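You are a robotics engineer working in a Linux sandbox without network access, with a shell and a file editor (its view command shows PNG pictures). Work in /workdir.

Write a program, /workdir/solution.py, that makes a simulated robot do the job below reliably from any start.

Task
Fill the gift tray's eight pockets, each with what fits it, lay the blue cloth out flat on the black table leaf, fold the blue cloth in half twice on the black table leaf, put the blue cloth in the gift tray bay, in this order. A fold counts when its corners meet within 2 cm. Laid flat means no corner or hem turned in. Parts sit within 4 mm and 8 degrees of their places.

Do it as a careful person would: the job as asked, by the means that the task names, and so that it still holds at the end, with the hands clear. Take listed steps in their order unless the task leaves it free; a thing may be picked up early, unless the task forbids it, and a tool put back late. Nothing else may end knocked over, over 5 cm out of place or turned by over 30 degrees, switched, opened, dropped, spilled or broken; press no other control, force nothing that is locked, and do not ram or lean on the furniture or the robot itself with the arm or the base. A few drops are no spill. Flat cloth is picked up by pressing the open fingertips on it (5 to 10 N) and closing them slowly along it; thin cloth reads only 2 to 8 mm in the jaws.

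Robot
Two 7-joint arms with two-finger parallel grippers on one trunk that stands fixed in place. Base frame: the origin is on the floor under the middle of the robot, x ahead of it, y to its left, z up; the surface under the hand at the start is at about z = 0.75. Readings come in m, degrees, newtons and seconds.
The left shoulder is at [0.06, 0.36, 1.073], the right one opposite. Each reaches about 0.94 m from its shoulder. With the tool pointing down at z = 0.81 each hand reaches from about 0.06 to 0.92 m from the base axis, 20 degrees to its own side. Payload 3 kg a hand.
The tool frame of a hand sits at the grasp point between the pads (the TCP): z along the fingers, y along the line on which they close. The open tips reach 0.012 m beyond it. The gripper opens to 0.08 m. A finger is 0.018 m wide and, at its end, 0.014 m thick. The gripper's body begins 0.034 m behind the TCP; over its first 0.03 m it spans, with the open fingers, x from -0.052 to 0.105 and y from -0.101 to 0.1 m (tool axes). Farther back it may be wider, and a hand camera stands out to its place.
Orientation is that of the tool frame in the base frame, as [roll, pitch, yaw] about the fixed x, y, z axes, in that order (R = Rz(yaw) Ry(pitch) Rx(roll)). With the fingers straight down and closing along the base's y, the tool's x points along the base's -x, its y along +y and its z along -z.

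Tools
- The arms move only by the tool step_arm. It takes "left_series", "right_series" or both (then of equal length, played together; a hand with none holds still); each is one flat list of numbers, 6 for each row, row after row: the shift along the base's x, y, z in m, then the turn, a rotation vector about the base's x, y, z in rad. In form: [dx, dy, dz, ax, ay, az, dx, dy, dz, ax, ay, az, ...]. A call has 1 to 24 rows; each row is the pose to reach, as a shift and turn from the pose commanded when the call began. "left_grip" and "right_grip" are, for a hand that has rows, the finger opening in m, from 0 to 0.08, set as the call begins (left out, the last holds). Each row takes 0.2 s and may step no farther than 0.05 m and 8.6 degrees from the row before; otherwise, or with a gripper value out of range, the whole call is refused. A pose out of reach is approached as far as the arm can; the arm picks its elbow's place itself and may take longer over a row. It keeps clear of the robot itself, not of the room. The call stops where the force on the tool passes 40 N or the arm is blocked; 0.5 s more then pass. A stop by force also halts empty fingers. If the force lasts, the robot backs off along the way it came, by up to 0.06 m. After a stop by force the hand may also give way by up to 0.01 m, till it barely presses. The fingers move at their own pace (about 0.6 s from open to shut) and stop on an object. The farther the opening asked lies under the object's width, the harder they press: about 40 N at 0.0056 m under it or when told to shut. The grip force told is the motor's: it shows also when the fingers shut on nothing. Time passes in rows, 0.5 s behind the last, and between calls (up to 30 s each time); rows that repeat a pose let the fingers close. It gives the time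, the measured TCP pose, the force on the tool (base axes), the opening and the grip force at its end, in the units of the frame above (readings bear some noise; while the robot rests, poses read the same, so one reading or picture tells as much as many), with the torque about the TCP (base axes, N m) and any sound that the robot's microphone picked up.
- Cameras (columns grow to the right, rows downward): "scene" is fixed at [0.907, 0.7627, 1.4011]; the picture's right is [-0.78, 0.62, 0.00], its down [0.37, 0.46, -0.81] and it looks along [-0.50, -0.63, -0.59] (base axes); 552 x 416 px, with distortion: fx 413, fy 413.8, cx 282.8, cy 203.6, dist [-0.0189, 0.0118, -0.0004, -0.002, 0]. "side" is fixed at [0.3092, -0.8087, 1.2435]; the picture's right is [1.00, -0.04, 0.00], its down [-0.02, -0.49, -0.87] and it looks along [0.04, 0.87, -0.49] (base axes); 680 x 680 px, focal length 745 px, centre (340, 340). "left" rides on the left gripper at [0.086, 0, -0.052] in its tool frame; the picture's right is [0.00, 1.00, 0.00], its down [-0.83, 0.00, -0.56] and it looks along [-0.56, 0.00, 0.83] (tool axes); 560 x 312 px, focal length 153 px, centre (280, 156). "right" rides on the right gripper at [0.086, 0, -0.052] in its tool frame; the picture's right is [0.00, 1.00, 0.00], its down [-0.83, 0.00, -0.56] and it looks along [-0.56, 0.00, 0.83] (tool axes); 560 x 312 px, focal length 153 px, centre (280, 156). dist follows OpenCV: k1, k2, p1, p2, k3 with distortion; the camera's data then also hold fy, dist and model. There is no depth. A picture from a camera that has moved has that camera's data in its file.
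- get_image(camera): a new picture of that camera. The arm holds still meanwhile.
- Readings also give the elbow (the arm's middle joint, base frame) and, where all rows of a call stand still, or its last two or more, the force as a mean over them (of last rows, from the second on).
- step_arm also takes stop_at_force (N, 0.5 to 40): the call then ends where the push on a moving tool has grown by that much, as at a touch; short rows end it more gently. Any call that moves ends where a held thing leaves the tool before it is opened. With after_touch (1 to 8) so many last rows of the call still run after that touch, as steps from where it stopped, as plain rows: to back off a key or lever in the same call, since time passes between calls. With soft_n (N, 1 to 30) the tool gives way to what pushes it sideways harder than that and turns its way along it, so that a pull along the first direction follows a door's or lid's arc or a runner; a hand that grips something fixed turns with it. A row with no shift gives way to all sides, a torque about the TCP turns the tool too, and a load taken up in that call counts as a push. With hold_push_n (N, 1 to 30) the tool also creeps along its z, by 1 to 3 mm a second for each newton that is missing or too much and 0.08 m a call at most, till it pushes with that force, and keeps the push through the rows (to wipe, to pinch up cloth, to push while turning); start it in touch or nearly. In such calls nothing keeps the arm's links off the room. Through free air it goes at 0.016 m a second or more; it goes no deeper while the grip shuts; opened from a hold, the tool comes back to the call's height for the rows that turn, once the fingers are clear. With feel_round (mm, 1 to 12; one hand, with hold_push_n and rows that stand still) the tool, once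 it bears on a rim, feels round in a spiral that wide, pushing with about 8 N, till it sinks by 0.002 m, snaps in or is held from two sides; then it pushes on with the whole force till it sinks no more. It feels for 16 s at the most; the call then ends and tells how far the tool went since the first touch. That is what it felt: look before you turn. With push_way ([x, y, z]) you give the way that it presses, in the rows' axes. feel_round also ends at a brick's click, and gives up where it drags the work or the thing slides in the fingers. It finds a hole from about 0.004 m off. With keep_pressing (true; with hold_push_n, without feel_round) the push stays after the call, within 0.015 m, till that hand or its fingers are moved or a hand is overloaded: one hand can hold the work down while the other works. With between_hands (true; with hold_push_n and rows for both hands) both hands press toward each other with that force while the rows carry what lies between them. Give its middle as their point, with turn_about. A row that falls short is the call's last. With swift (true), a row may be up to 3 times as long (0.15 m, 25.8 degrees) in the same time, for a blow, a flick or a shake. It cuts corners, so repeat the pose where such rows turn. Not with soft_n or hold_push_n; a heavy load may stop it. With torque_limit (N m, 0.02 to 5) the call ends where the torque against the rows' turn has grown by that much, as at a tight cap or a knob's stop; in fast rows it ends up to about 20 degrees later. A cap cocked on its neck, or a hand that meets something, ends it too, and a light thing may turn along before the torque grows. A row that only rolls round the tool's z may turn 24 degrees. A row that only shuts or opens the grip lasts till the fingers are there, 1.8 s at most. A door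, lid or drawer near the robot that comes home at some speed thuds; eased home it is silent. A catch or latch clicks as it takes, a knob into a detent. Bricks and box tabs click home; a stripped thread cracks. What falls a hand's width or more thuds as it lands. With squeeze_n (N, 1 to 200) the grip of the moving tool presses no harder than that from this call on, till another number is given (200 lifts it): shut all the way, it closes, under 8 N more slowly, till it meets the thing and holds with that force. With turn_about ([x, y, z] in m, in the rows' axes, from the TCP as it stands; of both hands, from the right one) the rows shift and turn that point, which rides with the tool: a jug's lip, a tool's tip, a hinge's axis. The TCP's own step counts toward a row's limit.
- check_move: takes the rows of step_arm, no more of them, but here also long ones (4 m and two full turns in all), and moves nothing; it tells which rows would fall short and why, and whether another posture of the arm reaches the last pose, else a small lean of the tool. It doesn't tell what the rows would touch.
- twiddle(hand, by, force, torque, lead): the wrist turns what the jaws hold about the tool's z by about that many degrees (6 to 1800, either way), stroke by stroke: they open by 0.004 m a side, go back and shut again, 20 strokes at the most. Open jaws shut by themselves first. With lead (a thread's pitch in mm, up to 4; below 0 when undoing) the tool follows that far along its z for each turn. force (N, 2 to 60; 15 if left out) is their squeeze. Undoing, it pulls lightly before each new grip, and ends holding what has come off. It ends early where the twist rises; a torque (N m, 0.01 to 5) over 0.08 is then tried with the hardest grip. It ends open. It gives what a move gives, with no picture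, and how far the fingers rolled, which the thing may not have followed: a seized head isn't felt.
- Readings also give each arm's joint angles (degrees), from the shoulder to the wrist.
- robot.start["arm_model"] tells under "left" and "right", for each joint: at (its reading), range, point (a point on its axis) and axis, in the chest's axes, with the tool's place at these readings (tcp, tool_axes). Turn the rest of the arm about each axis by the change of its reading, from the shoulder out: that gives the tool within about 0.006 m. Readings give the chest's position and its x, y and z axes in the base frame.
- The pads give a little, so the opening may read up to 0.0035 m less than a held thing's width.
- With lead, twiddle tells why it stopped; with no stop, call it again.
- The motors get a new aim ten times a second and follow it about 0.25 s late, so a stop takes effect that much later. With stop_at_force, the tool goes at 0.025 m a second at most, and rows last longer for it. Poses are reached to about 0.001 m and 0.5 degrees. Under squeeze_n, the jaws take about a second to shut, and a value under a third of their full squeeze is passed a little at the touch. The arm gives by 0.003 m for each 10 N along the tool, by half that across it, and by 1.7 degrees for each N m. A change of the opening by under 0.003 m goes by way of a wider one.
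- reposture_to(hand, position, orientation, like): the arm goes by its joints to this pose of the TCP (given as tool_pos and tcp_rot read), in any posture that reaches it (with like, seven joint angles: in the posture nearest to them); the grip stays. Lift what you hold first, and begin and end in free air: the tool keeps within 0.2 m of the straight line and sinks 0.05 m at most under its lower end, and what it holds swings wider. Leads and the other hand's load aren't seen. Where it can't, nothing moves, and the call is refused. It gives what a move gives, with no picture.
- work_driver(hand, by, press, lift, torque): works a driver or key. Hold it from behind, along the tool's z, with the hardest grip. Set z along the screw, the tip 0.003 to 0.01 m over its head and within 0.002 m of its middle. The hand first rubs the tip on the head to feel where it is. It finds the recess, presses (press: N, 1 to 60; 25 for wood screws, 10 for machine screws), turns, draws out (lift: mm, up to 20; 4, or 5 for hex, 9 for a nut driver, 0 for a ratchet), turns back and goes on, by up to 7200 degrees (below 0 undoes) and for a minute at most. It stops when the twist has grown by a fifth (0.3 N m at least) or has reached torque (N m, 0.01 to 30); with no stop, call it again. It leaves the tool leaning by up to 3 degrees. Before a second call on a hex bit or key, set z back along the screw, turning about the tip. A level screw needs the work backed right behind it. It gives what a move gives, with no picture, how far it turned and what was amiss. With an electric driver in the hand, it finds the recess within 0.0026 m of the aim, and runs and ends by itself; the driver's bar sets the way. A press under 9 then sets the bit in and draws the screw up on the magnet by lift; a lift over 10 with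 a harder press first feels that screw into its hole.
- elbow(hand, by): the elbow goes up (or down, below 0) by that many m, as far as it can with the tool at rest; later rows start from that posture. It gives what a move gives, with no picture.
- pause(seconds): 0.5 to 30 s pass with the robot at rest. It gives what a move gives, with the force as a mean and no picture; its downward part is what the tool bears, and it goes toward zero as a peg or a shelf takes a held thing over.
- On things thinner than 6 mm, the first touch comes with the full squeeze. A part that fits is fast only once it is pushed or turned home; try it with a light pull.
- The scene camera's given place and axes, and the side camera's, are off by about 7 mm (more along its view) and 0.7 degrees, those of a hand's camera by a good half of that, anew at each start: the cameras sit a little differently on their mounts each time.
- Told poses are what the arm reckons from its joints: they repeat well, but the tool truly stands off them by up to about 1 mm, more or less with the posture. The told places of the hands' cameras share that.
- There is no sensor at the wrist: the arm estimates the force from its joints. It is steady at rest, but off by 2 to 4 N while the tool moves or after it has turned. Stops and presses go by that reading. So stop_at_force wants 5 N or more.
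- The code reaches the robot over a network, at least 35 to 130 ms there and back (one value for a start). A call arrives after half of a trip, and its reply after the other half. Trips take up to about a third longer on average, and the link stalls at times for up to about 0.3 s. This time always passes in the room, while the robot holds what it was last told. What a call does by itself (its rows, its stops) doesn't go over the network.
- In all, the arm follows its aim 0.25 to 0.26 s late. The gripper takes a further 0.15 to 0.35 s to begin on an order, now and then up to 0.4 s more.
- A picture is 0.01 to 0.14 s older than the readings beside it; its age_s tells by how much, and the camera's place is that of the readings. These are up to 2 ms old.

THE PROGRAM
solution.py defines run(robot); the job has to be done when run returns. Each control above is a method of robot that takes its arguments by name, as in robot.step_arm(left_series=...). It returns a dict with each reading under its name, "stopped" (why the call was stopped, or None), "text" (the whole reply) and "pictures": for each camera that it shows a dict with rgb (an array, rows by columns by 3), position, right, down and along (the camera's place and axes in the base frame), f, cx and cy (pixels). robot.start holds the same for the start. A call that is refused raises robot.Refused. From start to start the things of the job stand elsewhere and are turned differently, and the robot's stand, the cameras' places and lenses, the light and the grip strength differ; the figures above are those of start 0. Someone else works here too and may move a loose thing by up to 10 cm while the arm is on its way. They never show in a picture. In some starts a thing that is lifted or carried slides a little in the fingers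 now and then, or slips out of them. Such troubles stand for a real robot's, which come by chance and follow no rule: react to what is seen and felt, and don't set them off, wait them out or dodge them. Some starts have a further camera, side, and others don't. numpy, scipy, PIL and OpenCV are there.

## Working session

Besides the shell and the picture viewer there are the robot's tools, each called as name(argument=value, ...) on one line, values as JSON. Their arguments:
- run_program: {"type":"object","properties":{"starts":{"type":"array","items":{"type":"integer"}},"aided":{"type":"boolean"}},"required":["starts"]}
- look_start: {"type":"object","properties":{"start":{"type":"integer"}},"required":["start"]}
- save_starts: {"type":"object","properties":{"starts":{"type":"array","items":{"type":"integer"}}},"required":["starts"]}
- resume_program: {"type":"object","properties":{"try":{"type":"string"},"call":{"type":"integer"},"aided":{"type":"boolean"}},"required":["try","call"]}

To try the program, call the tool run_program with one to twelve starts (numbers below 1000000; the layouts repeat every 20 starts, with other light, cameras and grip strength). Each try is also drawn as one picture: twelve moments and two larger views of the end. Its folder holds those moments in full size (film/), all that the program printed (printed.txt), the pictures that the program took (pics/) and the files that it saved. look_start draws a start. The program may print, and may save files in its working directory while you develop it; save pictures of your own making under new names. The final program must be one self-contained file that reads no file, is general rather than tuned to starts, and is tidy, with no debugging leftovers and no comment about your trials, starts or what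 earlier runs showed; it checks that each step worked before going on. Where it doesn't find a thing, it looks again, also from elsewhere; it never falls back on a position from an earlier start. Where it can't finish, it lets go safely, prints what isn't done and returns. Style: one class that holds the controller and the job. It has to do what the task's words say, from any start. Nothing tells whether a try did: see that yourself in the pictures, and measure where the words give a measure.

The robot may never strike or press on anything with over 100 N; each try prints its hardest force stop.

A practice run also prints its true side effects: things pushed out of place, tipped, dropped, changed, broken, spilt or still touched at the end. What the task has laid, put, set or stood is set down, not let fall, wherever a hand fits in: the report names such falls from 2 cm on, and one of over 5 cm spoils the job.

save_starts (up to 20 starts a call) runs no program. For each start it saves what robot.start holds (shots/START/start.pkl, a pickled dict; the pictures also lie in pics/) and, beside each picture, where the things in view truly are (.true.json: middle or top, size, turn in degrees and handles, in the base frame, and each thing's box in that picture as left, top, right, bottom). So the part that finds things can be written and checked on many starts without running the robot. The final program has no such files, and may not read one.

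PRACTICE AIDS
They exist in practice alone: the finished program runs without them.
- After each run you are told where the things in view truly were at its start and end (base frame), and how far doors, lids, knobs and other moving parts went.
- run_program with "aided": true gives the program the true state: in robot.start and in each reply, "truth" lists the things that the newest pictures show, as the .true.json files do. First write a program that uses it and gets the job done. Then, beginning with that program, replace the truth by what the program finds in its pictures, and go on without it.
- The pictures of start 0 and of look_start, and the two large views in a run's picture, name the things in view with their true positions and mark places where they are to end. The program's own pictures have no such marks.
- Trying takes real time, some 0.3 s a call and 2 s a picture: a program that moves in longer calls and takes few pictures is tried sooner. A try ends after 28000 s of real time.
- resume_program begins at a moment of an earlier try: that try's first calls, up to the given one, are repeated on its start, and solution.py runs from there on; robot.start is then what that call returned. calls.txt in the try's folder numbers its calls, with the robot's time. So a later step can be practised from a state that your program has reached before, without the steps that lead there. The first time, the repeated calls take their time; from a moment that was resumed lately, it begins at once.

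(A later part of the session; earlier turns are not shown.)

```bash
cd /workdir; cat src/h_cloth.py
```

```text
    # ------------------------------------------------------------------ holding the cloth

    def level(self, hands, z, **options):
        return self.move({hand: [self.at_height(self.pose[hand], z)] for hand in hands}, **options)

    def stay(self, hands, **options):
        return self.move({hand: [self.pose[hand]] for hand in hands}, **options)

    def press(self, poses, opening, push):
        """Sets the fingertips on the cloth at these poses and presses them down."""
        if not self.travel({hand: self.at_height(pose, TOUCH + 0.05) for hand, pose in poses.items()}, grip=opening):
            return False
        self.level(poses, TOUCH + 0.006, step=0.005, stop_at_force=10)
        for _ in range(3):
            self.stay(poses, rest=3, hold_push_n=push)
            if all(abs(self.reading[hand + "_force"][2] - push) < 3 for hand in poses):
                break
        return all(np.linalg.norm((self.pose[hand] - pose)[:3]) < 0.02 for hand, pose in poses.items())

    def pinch(self, poses, opening=0.04, thickness=ONE_PLY):
        """Pinches the cloth up at these poses. If a hand has less than that in its jaws, all let go again."""
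        if self.press(poses, opening, 7):
            self.stay(poses, rest=1, hold_push_n=7, grip=0, squeeze_n=7.5)
            self.stay(poses, rest=1, hold_push_n=4, grip=0, squeeze_n=30)
            if self.has_cloth(poses, thickness):
                return True
            self.smooth_out(poses, opening)
        self.level(poses, TRAVEL, step=0.02)
        return False

    def has_cloth(self, hands, thickness=ONE_PLY):
        return all(thickness < self.gap(hand) < 0.014 for hand in hands)

    def let_go(self, hands):
        """Eases the fingers apart, and opens them wider once their tips are off the cloth."""
        self.stay(hands, grip=0.016)
        self.move({hand: [self.pose[hand] + HOVER / 4] for hand in hands}, grip=0.045, rest=2)
        self.level(hands, TRAVEL, step=0.02)
        return True

    def press_crease(self, hold):
        """Lets go of a crease, tips it over ahead with the finger behind it, and presses it flat."""
        self.stay(hold.hands, grip=0.02)
        start, ahead = hold.station, self.heading(hold.station[3] - 90)
        self.carry(hold, *(np.r_[start[:2] + far * ahead, TOUCH + z, start[3]] for far, z in ((0.02, 0.013), (0.03, 0.006))), step=0.008)
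        self.stay(hold.hands, rest=3, hold_push_n=7)
        self.level(hold.hands, TRAVEL, step=0.02)
        return True

    def smooth_out(self, hands, opening=0.042, draw=0.0):
        """Lets go by opening the fingers while they press, which undoes the pleat, and draws the cloth ahead."""
        self.stay(hands, rest=2, hold_push_n=5)
        self.stay(hands, rest=1, hold_push_n=5, grip=opening)
        if draw:
            self.move({hand: [self.pose[hand] + [draw, 0, 0, 0, 0]] for hand in hands}, step=0.006, hold_push_n=5)
        self.level(hands, TRAVEL, step=0.02)
        return True

    def abreast(self, hold, station):
        """The poses of the holding hands, back to back about a station (x, y, z, bearing from right to left)."""
        bearing = station[3]
        return {hand: np.r_[station[:2] + SIDE[hand] * hold.span / 2 * self.heading(bearing), station[2],
                            (bearing - 180, hold.lean) if hand == "left" else (bearing, 0)] for hand in hold.hands}

    def carry(self, hold, *stations, step=0.02, **options):
        """Takes the hands through these stations. Tells whether they got there with the cloth."""
        way = []
        for station in stations:
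            turns = int(abs(station[3] - hold.station[3]) / 7) + 2
            way += [self.abreast(hold, at) for at in np.linspace(hold.station, station, turns)[1:]]
            hold.station = np.array(station)
        return (self.move({hand: [poses[hand] for poses in way] for hand in hold.hands}, step=step, **options)
                and self.has_cloth(hold.hands))

    def lift(self, hold):
        x, y, z, bearing = hold.station
        return self.carry(hold, (x, y, max(z, TOUCH + hold.hang - 0.02), bearing), step=0.015)

    def slope(self, hold, end, bearing):
        """The stations of a landing that begins gently, so that the hanging cloth comes to trail behind the hands."""
        steps = ((0.22, hold.hang + 0.035), (0.21, hold.hang + 0.012), (0.13, hold.hang - 0.01), (0.09, hold.hang - 0.03),
                 (0.03, SKIM), (0, hold.low))
        return [np.r_[end - back * self.heading(bearing - 90), TOUCH + z, bearing] for back, z in steps]

    def swing_down(self, hold, *slopes):
        """Lifts the cloth and lands it along the first of these slopes that the arms can follow at ease."""
        stations = min(slopes, key=lambda slope: round(max(self.strain(hand, pose) for station in slope
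                                                           for hand, pose in self.abreast(hold, station).items()), 1))
        self.lift(hold)
        self.carry(hold, self.at_height(hold.station, stations[0][2] + 0.03), stations[0] + [0, 0, 0.03, 0], rest=4)
        return self.has_cloth(hold.hands) and self.carry(hold, *stations)

    def draw_on(self, hold, end):
        """Lowers the hanging cloth in front of the leaf and draws it on over the edge, which irons it."""
        edge, shoulder, skim = self.leaf[0] - LEAF[0] / 2, self.shoulder("left"), TOUCH + SKIM
        x = edge - np.clip((edge - STAND) / 4, 0.02, 0.035)
        y = min(end[1], shoulder[1] - 0.11 + hold.lean / 500 - np.sqrt(max(0, 0.27 ** 2 - (x - shoulder[0]) ** 2)))
        z = skim + 0.05 * (x < STAND + 0.05)
        return (self.lift(hold) and self.carry(hold, (x, y, TOUCH + hold.hang + 0.03, 90), rest=2)
                and self.carry(hold, (x, y, z, 90), (edge, y, z, 90), (edge + 0.045, (y + end[1]) / 2, skim, 90),
                               (end[0] - 0.05, end[1], skim, 90), (*end, TOUCH + hold.low, 90)))

    def put_back(self):
        """Sets the cloth down on the leaf if a hand still holds it."""
        hands = [hand for hand in HANDS if self.has_cloth([hand])]
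        if not hands:
            return
        self.level(HANDS, TABLE + 0.37, step=0.03)
        back = self.spot[0] - np.mean([self.pose[hand][0] for hand in hands])
        self.move({hand: [self.pose[hand] + [back, 0, 0, 0, 0]] for hand in HANDS}, step=0.03)
        hand = hands[-1]
        self.stay(set(HANDS) - {hand}, grip=0.04)
        self.make_room(hand)
        way = [np.r_[self.spot + [0, 0.07 + y * SIDE[hand]], z, -45 * SIDE[hand], 0]
               for y, z in ((-0.17, TABLE + 0.37), (-0.17, TABLE + 0.33), (0.15, TOUCH + SKIM), (0.18, TOUCH + 0.006))]
        if self.go(hand, *way, step=0.025) or self.pose[hand][0] > self.leaf[0] - 0.1:
            self.go(hand, self.at_height(self.pose[hand], TOUCH + 0.006), stop_at_force=10)
            self.smooth_out([hand])

    # ------------------------------------------------------------------ laying the cloth flat

    def choose_hem(self, cloth, ironed):
        """The two tips that most likely end one hem, for the left and the right hand. A side that is ironed lies best."""
        choices = []
        for right, left in permutations(cloth.tips, 2):
            length = (left.index - right.index) % len(cloth.outline) * 0.001
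            chord = left.place - right.place
            span = chord + CORNER_INSET * (self.heading(left.inward) - self.heading(right.inward))
            cost = min(right.doubt, 4) + min(left.doubt, 4) + self.chance.uniform(0, 0.8)
            cost += np.interp(length, (0.26, 0.3, 0.5), (0, 2.5, 6))
            cost += np.interp(np.linalg.norm(chord), (0.27, 0.31), (0, 6))
            cost += np.interp(np.linalg.norm(span), (0.08, 0.11, 0.125, 0.17), (12, 8, 1.5, 0))
            cost -= sum(8 * ((left.place + right.place) / 2 - cloth.middle) @ self.heading(side) for side in ironed[:1])
            choices.append((cost, left, right))
        return min(choices, key=lambda choice: choice[0])[1:]

    def slide(self, cloth, *way):
        """Presses on the cloth and takes it along a way of (place of its middle, turn). Returns its shape afterward."""
        depth = ndimage.distance_transform_edt(cloth.mask) - 500 * np.linalg.norm(cloth.spots - cloth.middle, axis=2)
        pivot = cloth.spots.reshape(-1, 2)[depth.argmax()]
        hand = "left" if pivot[1] > 0.12 and self.strain("left", np.r_[pivot, TRAVEL, -45, 0]) < 0.3 else "right"
        turn = way[-1][1]
        yaw = self.wrap(-turn, self.bearing(self.spot - self.shoulder(hand)[:2]) - 45 * SIDE[hand] - turn / 2, 180)
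        self.make_room(hand)
        if self.press({hand: np.r_[pivot, TOUCH, yaw, 0]}, np.clip(cloth.size[0] - 0.09, 0.03, 0.08), 6):
            self.go(hand, *(np.r_[self.to_base(np.r_[place, self.pose[hand][2], to, 0], np.r_[pivot - cloth.middle, 0]), yaw + to, 0]
                            for place, to in way), step=0.01, hold_push_n=7)
        self.level([hand], TRAVEL, step=0.02)
        self.cloth_at = self.pose[hand][:2]
        return self.see_cloth()

    def arrange(self, cloth, tips):
        """Turns and slides the cloth till the two tips lie abreast on the far side of the work spot. Returns them, or None."""
        goal = self.spot + [CLOTH / 2 - 0.025, 0]
        for _ in range(4):
            left, right = (tip.place for tip in tips)
            turn, middle = self.wrap(90 - self.bearing(left - right)), (left + right) / 2
            if abs(turn) < 25 and np.linalg.norm(middle - goal) < 0.08 and max(left[0], right[0]) < goal[0] + 0.035:
                return tips
            turned = self.axes(np.r_[0, 0, 0, turn, 0])[:2, :2]
            way = [(self.spot + CLEAR, 0), (self.spot + CLEAR, turn)] if abs(turn) > 25 else []
            before, cloth = cloth, self.slide(cloth, *way, (goal - turned @ (middle - cloth.middle), turn))
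            tips = [self.find_tip(cloth, cloth.middle + turned @ (tip.place - before.middle), tip.inward + turn) for tip in tips]
        return None

    def iron(self, cloth):
        """Slides the near side of the cloth out over the leaf's edge and back, which draws it flat."""
        turn = self.wrap(-cloth.yaw, 0, 90)
        out = np.array([self.leaf[0] - LEAF[0] / 2 + 0.035, self.spot[1]])
        return self.slide(cloth, (self.spot, turn), (out, turn), (out, turn), (out, turn), (self.spot + [0.01, 0], turn))

    def take_hem(self, cloth, tips, opening):
        """Pinches both tips, deeper and wider each time that a hand stays empty. Returns the hold, or None."""
        for more in (0, 0.005, 0.012):
            tips = self.arrange(cloth, tips)
            if not tips:
                break
            left, right = (tip.place + (CORNER_INSET + more) * self.heading(tip.inward) for tip in tips)
            station = np.r_[(left + right) / 2, TOUCH, min(self.bearing(left - right), 110)]
            hold = Record(hands=HANDS, span=max(np.linalg.norm(left - right), 0.135), lean=0, hang=CLOTH, low=SKIM, station=station)
            if self.pinch(self.line_up(hold, opening), opening + more / 2):
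                return hold
            cloth = self.see_cloth()
            tips = [self.find_tip(cloth, tip.place, tip.inward) for tip in tips]
        return None

    def drape(self, cloth, tips, opening):
        """Lifts the cloth by two tips, draws it taut between them and lays it out on the work spot.
        Opposite corners, which stay slack, are no use."""
        hold = self.take_hem(cloth, tips, opening)
        if not (hold and self.lift(hold) and self.carry(hold, np.r_[self.spot, hold.station[2] + 0.04, 90])):
            return False
        hold.span = CLOTH
        slack = self.carry(hold, hold.station, step=0.004, stop_at_force=6)
        if slack and max(tip.doubt for tip in tips) < 3:
            return False
        hold.span = self.pose["left"][1] - self.pose["right"][1] - 0.008
        end, self.cloth_at = self.spot + [0.085, 0], self.spot
        return (self.draw_on(hold, end) and self.carry(hold, np.r_[end, TOUCH + 0.002, 90], step=0.006)
                and self.smooth_out(HANDS, draw=0.02))

    def worst_side(self, cloth, ironed):
        """The way that the side of a nearly flat cloth faces where the most is missing, sparing those ironed already."""
        gaps = cloth.spots[~cloth.mask & (self.outside(cloth.spots, cloth.centre, cloth.size, cloth.yaw) < 0)] - cloth.centre
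        missing = {}
        for side, size in zip(cloth.yaw + np.arange(0, 360, 90), np.tile(cloth.size, 2)):
            area = (gaps @ self.heading(side) > size / 2 - 0.04).sum() * 1e-6 + max(0, CLOTH + 0.003 - size) * CLOTH / 2
            missing[side] = area / 4 ** sum(abs(self.wrap(side - done)) < 45 for done in ironed)
        return max(missing, key=missing.get)

    def lay_flat(self):
        """Drapes the cloth by one hem after another, then irons what is still turned in. Returns its shape.
        Cloth that stays doubled is pinched narrowly, which takes the top ply alone."""
        cloth, ironed, stalled = self.see_cloth(), [], 0
        for _ in range(ROUNDS):
            if self.is_flat(cloth):
                return cloth
            if len(ironed) < 4 and self.is_spread(cloth):
                turn = self.wrap(180 - self.worst_side(cloth, ironed))
                if abs(turn) > 45:
                    cloth = self.slide(cloth, (self.spot + CLEAR, 0), (self.spot + CLEAR, turn))
                ironed = [side + turn for side in ironed] + [180]
                if self.is_spread(cloth):
                    cloth = self.iron(cloth)
            else:
                area = cloth.area
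                if not self.drape(cloth, self.choose_hem(cloth, ironed), 0.028 if stalled % 3 else 0.04):
                    self.put_back()
                cloth, ironed = self.see_cloth(), [180]
                stalled = stalled + 1 if cloth.area < min(1.1 * area, 0.6 * CLOTH ** 2) else 0
        raise RuntimeError("the cloth does not lie flat")

    # ------------------------------------------------------------------ folding and packing the cloth

    def line_up(self, hold, opening):
        """Returns the poses for a pinch at the hold's station. Hands that come close line up apart and close in above it."""
        above = self.at_height(hold.station, TRAVEL)
        if hold.span < 0.18:
            self.travel(self.abreast(Record(**{**vars(hold), "span": 0.24}), above), grip=opening)
            self.move({hand: [pose] for hand, pose in self.abreast(hold, above).items()}, step=0.015)
        return self.abreast(hold, hold.station)

    def pinch_hems(self, pose, opening):
        """Raises a ridge in both plies and takes it with the fingertips just off the leaf, so that each ply keeps its middle."""
        if self.press({"right": pose}, opening, 7):
            self.stay(["right"], rest=1, hold_push_n=7, grip=opening - 0.018, squeeze_n=200)
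            self.level(["right"], TOUCH + 0.004, step=0.003)
            for squeeze in (7.5, 30):
                self.stay(["right"], grip=0, squeeze_n=squeeze)
            if self.has_cloth(["right"], TWO_PLIES):
                return True
            self.smooth_out(["right"], opening - 0.01)
        return False

    def corner_tips(self, cloth):
        return np.array([self.find_tip(cloth, place, self.bearing(cloth.middle - place)).place for place in self.corners(cloth, 0)])

    def stretch(self, cloth):
        """Strokes the flat cloth out along its shorter diagonal till it lies smooth and square. Returns its shape."""
        for _ in range(4):
            corners = self.corner_tips(cloth)
            right, left = min(corners[[0, 2]], corners[[3, 1]], key=lambda ends: np.linalg.norm(ends[1] - ends[0]))
            length = np.linalg.norm(left - right)
            if length > DIAGONAL - 0.0015 or not self.is_flat(cloth):
                break
            hold = Record(hands=HANDS, span=length - 0.09, lean=0, station=np.r_[(left + right) / 2, TOUCH, self.bearing(left - right)])
            if self.press(self.abreast(hold, hold.station), 0.02, 5):
                hold.span += DIAGONAL + 0.002 - length
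                self.move({hand: [self.at_height(pose, self.pose[hand][2])] for hand, pose in self.abreast(hold, hold.station).items()},
                          step=0.004, hold_push_n=5)
            self.level(HANDS, TRAVEL, step=0.02)
            cloth = self.see_cloth()
        return cloth

    def fold_once(self, cloth):
        """Lifts the flat cloth by its middle line and lays it down doubled, aslant for the next fold."""
        corners = self.corner_tips(cloth)
        bearing = self.bearing((-1, 1, 1, -1) @ corners)
        hold = Record(hands=HANDS, span=CLOTH - 0.045, lean=0, hang=0.11, low=0.012, station=np.r_[corners.mean(0), TOUCH, bearing])
        slopes = [self.slope(hold, self.spot + [0.03, y], 135) for y in (0.08, 0.06, 0.04, 0.02)]
        return self.pinch(self.abreast(hold, hold.station), 0.033) and self.swing_down(hold, *slopes) and self.press_crease(hold)

    def fold_again(self, strip):
        """Lifts both plies of the strip by its middle and lays it down doubled, with the new crease ahead.
        The closed edge is pinched first, which lifts the lower ply for the hand at the hems."""
        corners = self.corners(strip, -45)
        bearing = self.bearing(corners[0] - corners[3]) + 90
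        middle = corners[::3].mean(0) + 0.06 * self.heading(bearing)
        hold = Record(hands=HANDS, span=0.102, lean=-16, hang=0.11, low=0.008, station=np.r_[middle, TOUCH, bearing])
        poses, done = self.line_up(hold, 0.04), False
        if self.pinch({"left": poses["left"]}, 0.042, TWO_PLIES):
            if any(self.pinch_hems(poses["right"], opening) for opening in (0.042, 0.046)):
                done = self.land(hold) and self.let_go(HANDS)
            else:
                self.smooth_out(["left"])
        if not any(self.has_cloth([hand]) for hand in HANDS):
            self.level(HANDS, TRAVEL)
            hold.span = 0.24
            self.carry(hold, self.at_height(hold.station, TRAVEL))
        return done

    def land(self, hold):
        end = np.array([max(self.spot[0] + 0.06, STAND + 0.27), self.spot[1] - 0.05])
        return self.swing_down(hold, self.slope(hold, end, 90))

    def fold(self):
        """Lays the cloth flat and folds it twice, afresh if a fold comes out crooked. Returns its shape."""
        for _ in range(5):
            cloth = self.stretch(self.lay_flat())
            for step, was, wanted in ((self.fold_once, self.is_flat, self.is_strip), (self.fold_again, self.is_strip, self.is_square)):
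                for _ in range(3):
                    if was(cloth):
                        if not step(cloth):
                            self.put_back()
                        cloth = self.see_cloth()
                if not wanted(cloth):
                    break
            else:
                return cloth
        raise RuntimeError("the folds came out crooked")

    def take_folded(self, cloth, push):
        """Grips the folded cloth by its last crease, which lies ahead. One finger sweeps in over the leaf while the one
        on the cloth pushes it ahead by no more than that, so that the plies keep their places."""
        right, left = self.corners(cloth, 0)[:2]
        bearing = self.bearing(left - right)
        ahead = self.heading(bearing - 90)
        root = (left + right) / 2 - (0.033 - push / 2) * ahead
        if self.press({"right": np.r_[root + (0.025 - push) * ahead, TOUCH, bearing, 0]}, 0.05, 7):
            for share in (0.8, 0.6, 0.4, 0.2, 0):
                self.go("right", np.r_[root + share * (0.025 - push) * ahead, self.pose["right"][2:]],
                        hold_push_n=7, grip=share * 0.05, squeeze_n=200)
            self.stay(["right"], rest=1, hold_push_n=4, grip=0)
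            if self.has_cloth(["right"], TWO_PLIES):
                return True
        return not self.let_go(["right"])

    def tow(self):
        """Draws the folded cloth along the leaf and over the rim into the bay. It never hangs, so no ply drops out."""
        way = self.wrap(self.tray[3], -90, 90)
        middle = self.to_base(self.tray, (0, BAY_Y, 0))[:2]
        rim = ((self.tray_corners() - middle) @ self.heading(way)).min()
        poses = [self.pose["right"] + HOVER / 5]
        for far, z in ((rim - 0.08, 0.015), (rim - 0.025, 0.055), (-0.04, 0.06), (0.043, TRAY_FLOOR + 0.005)):
            leaning = [np.r_[middle + far * self.heading(way), TOUCH + z, way + 90, lean] for lean in (0, 4, 8, 12)]
            poses.append(min(leaning, key=lambda pose: max(self.strain("right", pose), 0.3)))
        return all(self.lower("right", pose, step=0.012) and self.has_cloth(["right"]) for pose in poses)

    def tray_corners(self):
        return self.to_base(self.tray, self.box(*np.outer(TRAY / 2, (-1, 1)), (0,)))[:, :2]

    def choose_spot(self):
        """The spot on the leaf for the work on the cloth: before the robot, and clear of the tray."""
        self.spot = self.cloth_at = np.array([self.leaf[0] - 0.02, max(0, self.tray_corners()[:, 1].max() + CLOTH / 2 + 0.04)])

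    def see_bay(self):
        """Looks down on the tray. Returns spots round the bay, in the tray's frame, and how bright blue they are."""
        self.make_room("right")
        for _ in range(3):
            self.travel({"right": self.lookout("right", self.to_base(self.tray, (0, BAY_Y / 2, 0)), 0.24)}, grip=0.08, rest=1)
            view = self.look("right")
            pose = self.spot_tray(view, self.tray)
            if pose is not None and self.fit_tray([view], pose, reaches=(2,))[1] > 0.5:
                self.tray = pose
                own = self.grid((0, BAY_Y), BAY + 0.16, 0.002)
                spots = self.to_base(pose, np.dstack([own, np.zeros(own.shape[:2])]))[..., :2]
                blue = view.rgb[..., 1] * (self.likeness(view, CLOTH_COLOUR) + self.likeness(view, TRAY_COLOUR) > 0.5)
                return own, self.chart(view, blue, spots, TABLE + TRAY_FLOOR + 0.004)
            self.find_tray()
        raise RuntimeError("the gift tray's bay was not found")

    def pack_cloth(self):
        """Folds the cloth and lays it in the bay, sliding it in if it lies over the rim."""
        self.choose_spot()
        own, shades = self.see_bay()
        beyond = self.outside(own, np.array([0, BAY_Y]), BAY)
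        bare, cloth = np.median(shades[beyond < -0.01]), None
        for push in (0, 0.005, 0.01, 0.014, 0.014):
            if cloth is None or not self.is_square(cloth):
                cloth = self.fold()
            if self.take_folded(cloth, push) and self.tow():
                self.let_go(["right"])
            self.put_back()
            for _ in range(3):
                covered = ndimage.binary_opening(self.see_bay()[1] > 1.3 * bare, iterations=2)
                inside = own[covered & (beyond < 0.004)]
                if len(inside) * 0.002 ** 2 < CLOTH ** 2 / 10:
                    break
                if len(inside) > 0.98 * covered.sum():
                    return
                start, end = (self.hand_pose("right", np.r_[self.to_base(self.tray, np.r_[spot, 0])[:2], TOUCH + TRAY_FLOOR], 45)
                              for spot in (inside.mean(0), inside.mean(0) + [0, BAY_Y] - own[covered].mean(0)))
                if self.press({"right": start}, 0.02, 5):
                    self.go("right", end, step=0.005, hold_push_n=5)
                self.level(["right"], TRAVEL)
            cloth = self.see_cloth()
        raise RuntimeError("the cloth could not be laid in the bay")
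```

```bash
cd /workdir; cat src/g_cloth_see.py src/z_run.py
```

```text
    # ------------------------------------------------------------------ seeing the cloth

    def cloth_mask(self, view, spots, z=TABLE + 0.002):
        """The spots that the cloth covers on the leaf, as the view shows it."""
        blue = self.chart(view, view.rgb[..., 2] - view.rgb[..., 0], spots, z)
        sure = self.chart(view, self.likeness(view, CLOTH_COLOUR), spots, z) > 0.5
        tray = self.to_base(self.tray, self.box(*np.outer(TRAY / 2 + 0.002, (-1, 1)), (0, TRAY_RIM)))
        free = self.chart(view, self.shade(view, [tray]), spots, z) < 0.5
        sure &= free & (self.outside(spots, self.leaf, LEAF) < 0)
        if not sure.any():
            return sure
        blobs, count = ndimage.label(ndimage.binary_opening(free & (blue > 0.45 * np.median(blue[sure])), iterations=2))
        largest = np.bincount(blobs[sure], minlength=count + 2)[1:].argmax() + 1
        return ndimage.binary_fill_holes(blobs == largest)

    def trace(self, mask, spots):
        """The shape in a map of 1 mm cells: its area, middle, outline (anticlockwise) and tips, and the rectangle
        round it: centre, size (the shorter side first) and yaw (of the shorter side)."""
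        contour = max(cv2.findContours(mask.astype(np.uint8), cv2.RETR_EXTERNAL, cv2.CHAIN_APPROX_NONE)[0], key=len)
        ring = ndimage.gaussian_filter1d(spots[contour[:, 0, 1], contour[:, 0, 0]], 1, axis=0, mode="wrap")
        outline = self.along(ring, 0.001)[0]
        centre, size, yaw = cv2.minAreaRect((outline * 1000).astype(np.float32))
        return Record(mask=mask, spots=spots, area=mask.sum() * 1e-6, middle=spots[mask].mean(0), outline=outline,
                      tips=self.tips(outline), centre=np.array(centre) / 1000, size=np.sort(size) / 1000,
                      yaw=yaw + 90 * (size[0] > size[1]))

    def tips(self, outline):
        """The points of an outline that may be corners, each with how blunt and crooked it is."""
        ahead, behind = np.roll(outline, -14, 0) - outline, np.roll(outline, 14, 0) - outline
        angles = (self.bearing(behind.T) - self.bearing(ahead.T)) % 360
        tips = []
        for index in np.flatnonzero((angles < 135) & (angles == ndimage.minimum_filter1d(angles, 29, mode="wrap"))):
            arms = [outline.take(index + way * np.arange(5, 27), 0, mode="wrap") for way in (1, -1)]
            lines = [np.polyfit(np.arange(len(arm)), arm, 1) for arm in arms]
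            ways = [slope / np.linalg.norm(slope) for slope, _ in lines]
            angle = (self.bearing(ways[1]) - self.bearing(ways[0])) % 360
            if 25 < angle < 135:
                place = lines[0][1] + ways[0] * np.linalg.solve(np.c_[ways[0], -ways[1]], lines[1][1] - lines[0][1])[0]
                blunt = np.linalg.norm(outline - place, axis=1).min()
                crooked = sum(np.std(arm @ [-way[1], way[0]]) for arm, way in zip(arms, ways))
                inward = self.bearing(ways[0] + ways[1])
                radius = blunt / (1 / np.sin(np.radians(angle / 2)) - 1)
                faults = (angle - 92) / 10, (78 - angle) / 20, (radius - 0.007) / 0.003, (crooked - 0.0005) / 0.0004
                tips.append(Record(index=index, place=place + max(0, blunt - 0.002) * self.heading(inward), angle=angle,
                                   inward=inward, doubt=np.maximum(faults, 0).sum()))
        for outward in (-120, -60, 60, 120):
            index = (outline @ self.heading(outward)).argmax()
            if all(np.linalg.norm(tip.place - outline[index]) > 0.03 for tip in tips):
                tips.append(Record(index=index, place=outline[index], angle=135, inward=outward + 180, doubt=6))
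        return tips

    def corners(self, cloth, ahead):
        """Where the sides of a nearly rectangular cloth meet: ahead right, ahead left, behind left, behind right."""
        lines = []
        for side in self.wrap(cloth.yaw, ahead, 90) + np.arange(-90, 270, 90):
            out, along = self.heading(side), self.heading(side + 90)
            across, depth = (cloth.outline - cloth.centre) @ along, (cloth.outline - cloth.centre) @ out
            own = (depth > depth.max() - 0.025) & (np.abs(across) < across.max() - 0.018)
            slope, level = np.polyfit(across[own], depth[own], 1)
            lines.append(np.r_[out - slope * along, level])
        meetings = np.stack([lines, np.roll(lines, -1, 0)], 1)
        return cloth.centre + np.linalg.solve(meetings[..., :2], meetings[..., 2:])[..., 0]

    def find_tip(self, cloth, place, inward):
        """The tip of the cloth that is most like one expected at that place."""
        return min(cloth.tips, key=lambda tip: (np.linalg.norm(tip.place - place) / 0.015 + min(tip.doubt, 4) / 2
                                                + abs(self.wrap(tip.inward - inward)) / 30))

    @staticmethod
    def fills(cloth, least, most, share):
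        """Whether the cloth's shape is a rectangle of a size between these two."""
        return bool((cloth.size > least).all() and (cloth.size < most).all() and cloth.area > share * cloth.size.prod())

    @staticmethod
    def is_spread(cloth):
        return cloth.area > 0.78 * CLOTH ** 2 and cloth.size[1] < CLOTH + 0.025

    def is_flat(self, cloth):
        corners = [tip for tip in cloth.tips if tip.doubt < 3 and np.linalg.norm(tip.place - cloth.centre) > 0.66 * CLOTH]
        return len(corners) == 4 and cloth.area > 0.94 * CLOTH ** 2 and self.fills(cloth, CLOTH - 0.009, CLOTH + 0.016, 0.92)

    def is_strip(self, cloth):
        return self.fills(cloth, (CLOTH / 2 - 0.01, CLOTH - 0.01), (CLOTH / 2 + 0.01, CLOTH + 0.014), 0.9)

    def is_square(self, cloth):
        return self.fills(cloth, CLOTH / 2 - 0.012, CLOTH / 2 + 0.014, 0.87)

    def see_cloth(self):
        """Looks down on the cloth, searching the leaf for it if need be, and returns its shape."""
        self.make_room("right")
        places = [self.cloth_at] + [self.leaf + [0, y] for y in (0, 0.3, -0.3)]
        for _ in range(7):
            if not places:
                break
            place = places.pop(0)
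            self.travel({"right": self.lookout("right", place, 0.32)}, grip=0.08, rest=1)
            self.straighten("right")
            spots = self.grid((self.leaf[0], place[1]), (0.5, 0.8), 0.001)
            mask = self.cloth_mask(self.look("right"), spots)
            if mask.sum() > 4000:
                cloth = self.trace(mask, spots)
                self.cloth_at = cloth.middle
                if np.linalg.norm(cloth.middle - place) < 0.06:
                    return cloth
                places.insert(0, cloth.middle)
        raise RuntimeError("the blue cloth was not found")

    # ------------------------------------------------------------------ the job

    def stand_clear(self):
        """Sets down whatever is still held and takes the hands aside."""
        self.put_back()
        for hand in HANDS:
            if self.reading[hand + "_finger_force"] > 5 and not self.empty(hand):
                self.level([hand], TOUCH, step=0.01, stop_at_force=8)
                self.go(hand, grip=self.gap(hand) + 0.01)
            self.park(hand)

    def run(self):
        steps = [("filling the pockets", (self.find_leaf_and_tray, self.calibrate_right, self.fill_pockets)),
                 ("laying the cloth flat, folding it and putting it in the bay", (self.pack_cloth,)),
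                 ("the last look at the pockets", (self.fill_pockets,))]
        try:
            while steps:
                for action in steps[0][1]:
                    action()
                print("Done:", steps.pop(0)[0])
        except (RuntimeError, self.robot.Refused) as trouble:
            print(f"Not done: {'; '.join(name for name, _ in steps)} ({trouble})")
        with suppress(self.robot.Refused):
            self.stand_clear()


def run(robot):
    GiftTrayPacker(robot).run()
```

```bash
cd /workdir; cat src/b_geom.py src/c_move.py; cat sol_full.py; cat devlog.py
```

```text
    # ------------------------------------------------------------------ geometry

    @staticmethod
    def wrap(angle, about=0.0, period=360.0):
        return (angle - about + period / 2) % period - period / 2 + about

    @staticmethod
    def heading(yaw):
        return np.array([np.cos(np.radians(yaw)), np.sin(np.radians(yaw))])

    @staticmethod
    def bearing(vector):
        return np.degrees(np.arctan2(vector[1], vector[0]))

    @staticmethod
    def axes(pose):
        """The rotation matrix of a thing's pose."""
        (cy, cp), (sy, sp) = np.cos(np.radians(pose[3:5])), np.sin(np.radians(pose[3:5]))
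        return np.array([[cy * cp, -sy, cy * sp], [sy * cp, cy, sy * sp], [-sp, 0, cp]])

    def tool_turn(self, pose):
        return Rotation.from_matrix(self.axes(pose) * [-1, 1, -1])

    def to_base(self, pose, points):
        return np.asarray(points) @ self.axes(pose).T + pose[:3]

    def to_own(self, pose, points):
        return (np.asarray(points) - pose[:3]) @ self.axes(pose)

    @staticmethod
    def at_height(pose, z):
        return np.r_[pose[:2], z, pose[3:]]

    @staticmethod
    def box(xs, ys, zs):
        return np.array(list(product(xs, ys, zs)))

    @staticmethod
    def shoulder(hand):
        return np.array([0.06, 0.36 * SIDE[hand], 1.073])

    def hand_pose(self, hand, point, yaw, lean=0.0):
        """The pose with its yaw brought into the range of the wrist."""
        outward = self.bearing(np.asarray(point[:2]) - self.shoulder(hand)[:2])
        return np.r_[point, self.wrap(yaw, outward - 45 * SIDE[hand]), lean]

    def strain(self, hand, pose):
        """0 where the arm is at ease, growing toward 1 at the end of its reach or wrist turn, or beside the other arm."""
        way = pose[:3] - self.shoulder(hand)
        own = way @ self.axes(pose)
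        wrist = np.hypot(np.hypot(*own[:2]) - 0.088, own[2] + 0.207)
        twist = abs(pose[3] - self.bearing(way) + 45 * SIDE[hand])
        room = np.linalg.norm((self.to_base(pose, (0, 0, 0.207)) - self.shoulder(OTHER[hand]))[:2])
        return max(0, (0.235 - wrist) / 0.045, (wrist - 0.66) / 0.035, (twist + abs(pose[4]) - 140) / 22, (0.27 - room) / 0.04)

    # ------------------------------------------------------------------ motion

    def measured(self, hand):
        return (np.array(self.reading[hand + "_tool_pos"]),
                Rotation.from_euler("xyz", self.reading[hand + "_tcp_rot"], degrees=True))

    def gap(self, hand):
        return self.reading[hand + "_finger_gap"]

    def empty(self, hand):
        return self.gap(hand) < 0.008

    def move(self, ways, step=0.045, grip=None, rest=0, **options):
        """Takes each hand through its list of poses, all together. Tells whether they arrived."""
        for _ in range(12):
            rows = {hand: [self.pose[hand]] for hand in ways}
            for goals in zip(*ways.values()):
                spans = [goal - rows[hand][-1] for hand, goal in zip(ways, goals)]
                count = max(max(np.linalg.norm(s[:3]) / step, np.linalg.norm(s[3:]) / 7, 1) for s in spans)
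                for hand, goal in zip(ways, goals):
                    rows[hand] += list(np.linspace(rows[hand][-1], goal, int(np.ceil(count - 1e-6)) + 1)[1:])
            rows, rest = {hand: poses[1:] + poses[-1:] * rest for hand, poses in rows.items()}, 0
            if not self.send({hand: poses[:24] for hand, poses in rows.items()}, grip, options):
                return False
            ways = {hand: poses[24:] for hand, poses in rows.items()}
            if not any(ways.values()):
                misses = np.array([self.pose[hand] - poses[-1] for hand, poses in rows.items()])
                return bool((np.abs(misses) < (0.006, 0.006, 0.1 if "hold_push_n" in options else 0.006, 4, 4)).all())
        return False

    def send(self, rows, grip, options):
        """One call of step_arm; keeps track of the pose that the robot counts the next rows from."""
        call, ends = dict(options), {}
        for hand, poses in rows.items():
            place, turn = self.ordered[hand]
            shifts = [np.r_[p[:3] - place, (self.tool_turn(p) * turn.inv()).as_rotvec()] for p in poses]
            call[hand + "_series"] = np.ravel(shifts).tolist()
            ends[hand] = np.array(poses[-1])
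            if grip is not None:
                call[hand + "_grip"] = float(grip)
        self.reading = self.robot.step_arm(**call)
        stopped = bool(self.reading["stopped"])
        for hand, end in ends.items():
            place, turn = self.measured(hand)
            if (self.tool_turn(end) * turn.inv()).magnitude() > 0.025:
                yaw, lean, _ = Rotation.from_matrix(turn.as_matrix() * [-1, 1, -1]).as_euler("ZYX", degrees=True)
                end[3:] = self.wrap(yaw, end[3]), lean
            if stopped or "hold_push_n" in options or np.linalg.norm(place - end[:3]) > 0.003:
                end[:3] = place
            self.pose[hand], self.ordered[hand] = end, (end[:3].copy(), self.tool_turn(end))
        return not stopped

    def go(self, hand, *poses, **options):
        return self.move({hand: poses or [self.pose[hand]]}, **options)

    def travel(self, goals, **options):
        """Up, across around the shoulder, and down to each hand's goal."""
        ways = {}
        for hand, goal in goals.items():
            start, end = (self.at_height(p, max(p[2], TRAVEL)) for p in (self.pose[hand], goal))
            middle = (start + end) / 2
            if np.linalg.norm(end[:2] - start[:2]) > 0.15:
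                middle[:2] = self.in_reach(hand, middle[:2])
            ways[hand] = [start, middle, end, goal]
        return self.move(ways, **options)

    def lower(self, hand, goal, **options):
        """Goes down to the goal; an arm that is cramped near its shoulder swings its elbow aside for it."""
        if self.go(hand, goal, **options):
            return True
        if self.reading["stopped"]:
            return False
        self.reading = self.robot.elbow(hand=hand, by=-0.08)
        return self.go(hand, goal, **options)

    def settle(self, hand, goal):
        """Goes to the pose and takes out what error the joints tell."""
        if not self.lower(hand, goal, step=0.015, rest=1):
            return False
        for _ in range(3):
            place, turn = self.measured(hand)
            error = np.r_[goal[:2] - place[:2], 0, (self.tool_turn(goal) * turn.inv()).as_rotvec(degrees=True)[2], 0]
            if np.linalg.norm(error[:2]) < 0.0004 and abs(error[3]) < 0.25:
                break
            self.go(hand, self.pose[hand] + 0.6 * np.clip(error, -1, 1), step=0.015)
        return True

    def in_reach(self, hand, spot):
        way = spot - self.shoulder(hand)[:2]
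        return spot + way * (np.clip(np.linalg.norm(way), 0.32, 0.74) / np.linalg.norm(way) - 1)

    def lookout(self, hand, spot, height, yaw=0.0):
        """A pose from which the camera sees the spot on the table from about that height."""
        point = self.in_reach(hand, np.asarray(spot[:2]) + 0.063 * self.heading(yaw))
        return self.hand_pose(hand, np.r_[point, TABLE + height - 0.078], yaw, 20)

    def straighten(self, hand):
        """Brings the elbow back over the arm if it has drifted aside."""
        joints, pose = self.reading[hand + "_joint angles"], self.pose[hand]
        if abs(joints[2]) > 25:
            outward = self.bearing(pose[:3] - self.shoulder(hand))
            like = [-SIDE[hand] * outward, 0, 0, joints[3], 0, joints[5], SIDE[hand] * (pose[3] - outward)]
            with suppress(self.robot.Refused):
                self.reading = self.robot.reposture_to(hand=hand, position=pose[:3].tolist(), like=[float(a) for a in like],
                                                       orientation=self.tool_turn(pose).as_euler("xyz", degrees=True).tolist())

    def park(self, hand):
        """Puts the hand aside, with its elbow up."""
        goal = np.array([0.38, 0.58 * SIDE[hand], TABLE + 0.28, 0, 0])
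        if np.abs(self.pose[hand] - goal).max() > 0.01 and self.travel({hand: goal}):
            self.straighten(hand)

    def make_room(self, hand):
        self.park(OTHER[hand])

import sys; sys.path.insert(0,'/workdir')
from devlog import *
import os
def run(robot):
    t=time.time(); g=instrument(watch(make(robot,CQ))); core.ROUNDS=10
    g.variant=os.urandom(1)[0]%2
    lf=g.lay_flat; n=[0]
    def once():
        n[0]+=1; g.variant=1-g.variant
        if n[0]>3: raise RuntimeError('refold')
        return lf()
    g.lay_flat=once
    fo=g.fold
    def twice():
        c=fo()
        return fo() if n[0]<2 and time.time()-t<1000 else c
    g.fold=twice
    try: g.run()
    except Exception: log('NOTE',traceback.format_exc().replace('\n',' ')[-400:]); print('EXC')
    print(len(g.packed),round(time.time()-t),g.robot.calls)
import pickle, time, numpy as np, functools, traceback
import core
from core import *
np.set_printoptions(precision=4,suppress=True,linewidth=200)
LOG=None
def log(*a):
    global LOG
    LOG=LOG or open('log.txt','w'); print(*a,file=LOG,flush=True)
def short(x):
    if isinstance(x,Record): return f'v{x.n}' if hasattr(x,'rgb') else 'cloth' if hasattr(x,'outline') else '{'+', '.join(f'{k}={short(v)}' for k,v in vars(x).items())+'}'
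    if isinstance(x,np.ndarray): return str(np.round(x,4).tolist()) if x.size<13 else f'arr{x.shape}'
    if isinstance(x,(list,tuple)): return '('+', '.join(map(short,x[:8]))+')'
    if isinstance(x,dict): return '{'+', '.join(f'{k}:{short(v)}' for k,v in x.items())+'}'
    if isinstance(x,(float,np.floating)): return f'{x:.4g}'
    return str(x)
class Spy:
    def __init__(s,r): s.r=r; s.n=0; s.calls=0; s.last={}; s.T={t['name']:t for t in r.start.get('truth',[])}; s.g=None; s.Refused=r.Refused; s.start=r.start
    def __getattr__(s,k):
        f=getattr(s.r,k)
        def call(**a):
            r=f(**a); s.calls+=1
            if k=='get_image':
                s.T.update({t['name']:t for t in r.get('truth',[])})
                pickle.dump({**r,'last':s.last,'state':s.g and {k:v for k,v in vars(s.g).items() if k in('mount','leaf','tray','packed','pose','spot')}},open(f'p{s.n:03d}.pkl','wb')); s.n+=1
            elif 'left_tool_pos' in r:
                s.last={k:v for k,v in r.items() if k not in('truth','text','pictures')}
                hs=[h for h in HANDS if h+'_series' in a or a.get('hand')==h]
                log('      .',s.calls,r['clock'],*[f"{h[0]} {r[h+'_tool_pos']} F{r[h+'_force']} g{r[h+'_finger_gap']}" for h in hs],{k:v for k,v in a.items() if 'series' not in k} or '',('STOP '+str(r['stopped'])) if r['stopped'] else '',' '.join(l for l in r['text'].split('\n') if 'short' in l or 'reach' in l)[:300],{k:v for k,v in r.items() if not k.startswith(('left','right','chest')) and k not in('text','truth','pictures','clock','stopped')} or '')
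            return r
        return call
QUIET='wrap heading bearing axes tool_turn to_base to_own at_height box shoulder hand_pose strain measured gap move send go travel settle in_reach lookout park make_room look camera project shade likeness bare grid chart outside contrast body nose solids along part_outline tray_outline find_edges fit near_bottle seat holding_pose grip_strain clutter grips seats carried run unit'.split()
def make(robot,quiet=()):
    spy=Spy(robot); g=GiftTrayPacker(spy); spy.g=g; g.depth=0
    look=g.look
    def lk(h): v=look(h); v.n=spy.n-1; return v
    g.look=lk
    def wrapf(k,f):
        def w(*a,**kw):
            g.depth+=1
            try: r=f(*a,**kw)
            finally: g.depth-=1
            if not(k=='spot_part' and r[1]<0.3): log(' '*g.depth+k,short(a),'->',short(r),f'@{spy.calls}')
            return r
        return w
    for k in dir(GiftTrayPacker):
        if k[0]!='_' and k.islower() and k not in QUIET and k not in quiet: setattr(g,k,wrapf(k,getattr(g,k)))
    return g
def resume(robot,run,**k):
    import glob
    g=make(robot,quiet=CQ); f=sorted(glob.glob(f'/workdir/runs/{run}*/p[0-9]*.pkl'))[-1]; d=pickle.load(open(f,'rb')); st=d['state']
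    for key in('mount','leaf','tray'): setattr(g,key,st[key])
    g.packed=set(PARTS); g.cloth_at=g.leaf.copy()
    for h in HANDS:
        p,R=g.measured(h); y,l,_=Rotation.from_matrix(R.as_matrix()*[-1,1,-1]).as_euler('ZYX',degrees=True); g.pose[h]=g.hand_pose(h,p,y,l)
    return watch(g)
CQ='stay level tips trace cloth_mask has_cloth abreast fills corner_pose lift slope is_spread'.split()
def watch(g):
    see=g.see_cloth
    def sc(label=''):
        c=see(); t=g.robot.T.get('blue cloth')
        if t:
            q=np.array(t['own_corners']); c.Q=q[:,:2]; I=lambda a:str((np.array(a)*1e3).round().astype(int).tolist()).replace(' ','')
            kind='FLAT' if GiftTrayPacker.is_flat(g,c) else 'STRIP' if GiftTrayPacker.is_strip(g,c) else 'SQUARE' if GiftTrayPacker.is_square(g,c) else '?'
            D=np.linalg.norm(q[:,None]-q,axis=2); sides=D[range(4),[1,2,3,0]]
            if D.max()<.05: o=q-q.mean(0); x=['s',I(o[:,0]),'t',I(o[:,1]),'z',I(q[:,2]-.75),'MAX',I(D.max())]
            elif np.sort(sides)[1]<.03 and c.size[1]>.22:
                y=g.wrap(c.yaw,45,180); o=g.to_own(np.r_[c.centre,.75,y,0],q); x=['s',I(o[:,0]),'t',I(o[:,1]),'z',I(o[:,2])]
            else: x=[I(sides),I([D[0,2],D[1,3]]),*[f"{np.linalg.norm(c.Q-p.place,axis=1).argmin() if np.linalg.norm(c.Q-p.place,axis=1).min()<.012 else '-'}:{p.doubt:.1f}" for p in c.tips if p.doubt<5]]
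            log('see' if getattr(g,'quiet_see',0) else 'SEE',g.robot.n-1,label+kind,f'@{g.robot.calls}',t['lies_open'],round(c.area/.0625,2),I(c.size),round(c.area/c.size.prod(),2),f"z{(t['top_z']-.75)*1e3:.0f}",*x)
        return c
    g.see_cloth=sc
    ch=g.choose_hem
    def choose(c,last):
        l,r=ch(c,last); N=lambda p:np.linalg.norm(c.Q-p.place,axis=1).argmin() if np.linalg.norm(c.Q-p.place,axis=1).min()<.012 else '-'
        if hasattr(c,'Q'): log('NOTE hem',N(l),N(r))
        return l,r
    g.choose_hem=choose
    th=g.take_hem
    def take(*a):
        g.quiet_see=True; h=th(*a); g.quiet_see=False
        if h: log('NOTE held',round(h.span,3),[g.gap(x) for x in HANDS],f'@{g.robot.calls}')
        return h
    g.take_hem=take
    ir=g.iron
    def iron(c):
        log('NOTE iron'); return ir(c)
    g.iron=iron
    for k in 'fold_once fold_again take_folded'.split():
        def w(*a,f=getattr(g,k),k=k,**kw): log('NOTE',k); return f(*a,**kw)
        setattr(g,k,w)
    for k in 'pinch take_hem carry find_tip'.split():
        def w(*a,f=getattr(g,k),k=k,**kw):
            r=f(*a,**kw)
            if not r and not(k=='carry' and (a[0].span==.24 or 'stop_at_force' in kw or kw.get('step')==.008)): log('NOTE no',k,f'@{g.robot.calls}',[g.gap(h) for h in HANDS],(g.reading['stopped'] or g.reading['text'].replace('\n',' '))[:120] if k=='carry' else '')
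            return r
        setattr(g,k,w)
    return g

def probe(g,label,cams=('right',)):
    for cam in cams: g.look(cam)
    t=g.robot.T['blue cloth']; q=np.array(t['own_corners']); hs=[h for h in HANDS if g.gap(h)<.015] or ['right']
    m=np.mean([g.measured(h)[0] for h in hs],0); o=g.to_own(np.r_[m[:2],TABLE,g.pose['right'][3]-90,0],q)*1e3
    log('NOTE',label,g.robot.n-1,f'@{g.robot.calls}',[round(g.gap(h)*1e4) for h in hs],*[str(a).replace(' ','') for a in o.T.round().astype(int).tolist()],round((m[2]-TOUCH)*1e3))
def instrument(g):
    ph,lg,ld=g.pinch_hems,g.let_go,g.land
    def phs(p,o):
        v=getattr(g,'variant',0); log('NOTE variant',v,o)
        if v==0: return ph(p,o)
        return g.pinch({'right':p},o-.003,TWO_PLIES)
    def land(h):
        probe(g,'pinched'); x,y,z,b=h.station; g.carry(h,(x,y,TOUCH+.025,b),step=.015); probe(g,'up25'); g.lift(h); g.carry(h,(x,y,TOUCH+.15,b),rest=2); probe(g,'hang'); return ld(h)
    def let(hs): probe(g,'landed'); return lg(hs)
    g.pinch_hems,g.let_go,g.land=phs,let,land
    tf,sb=g.take_folded,g.see_bay
    def tfo(*c):
        h=tf(*c)
        if h: probe(g,'regrip')
        return h
    def sba():
        r=sb(); t=g.robot.T['blue cloth']; q=np.array(t['own_corners']); D=np.linalg.norm(q[:,None]-q,axis=2).max()
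        log('NOTE bay',g.robot.n-1,f'@{g.robot.calls}',((g.to_own(g.tray,t['centre'])-[0,BAY_Y,0])*1e3).round(),'MAX',round(D*1e3),'top',round(t['top_z']*1e3-750),np.percentile(r[1][60:100,60:100],50).round(2)); return r
    g.take_folded,g.see_bay=tfo,sba
    return g
```

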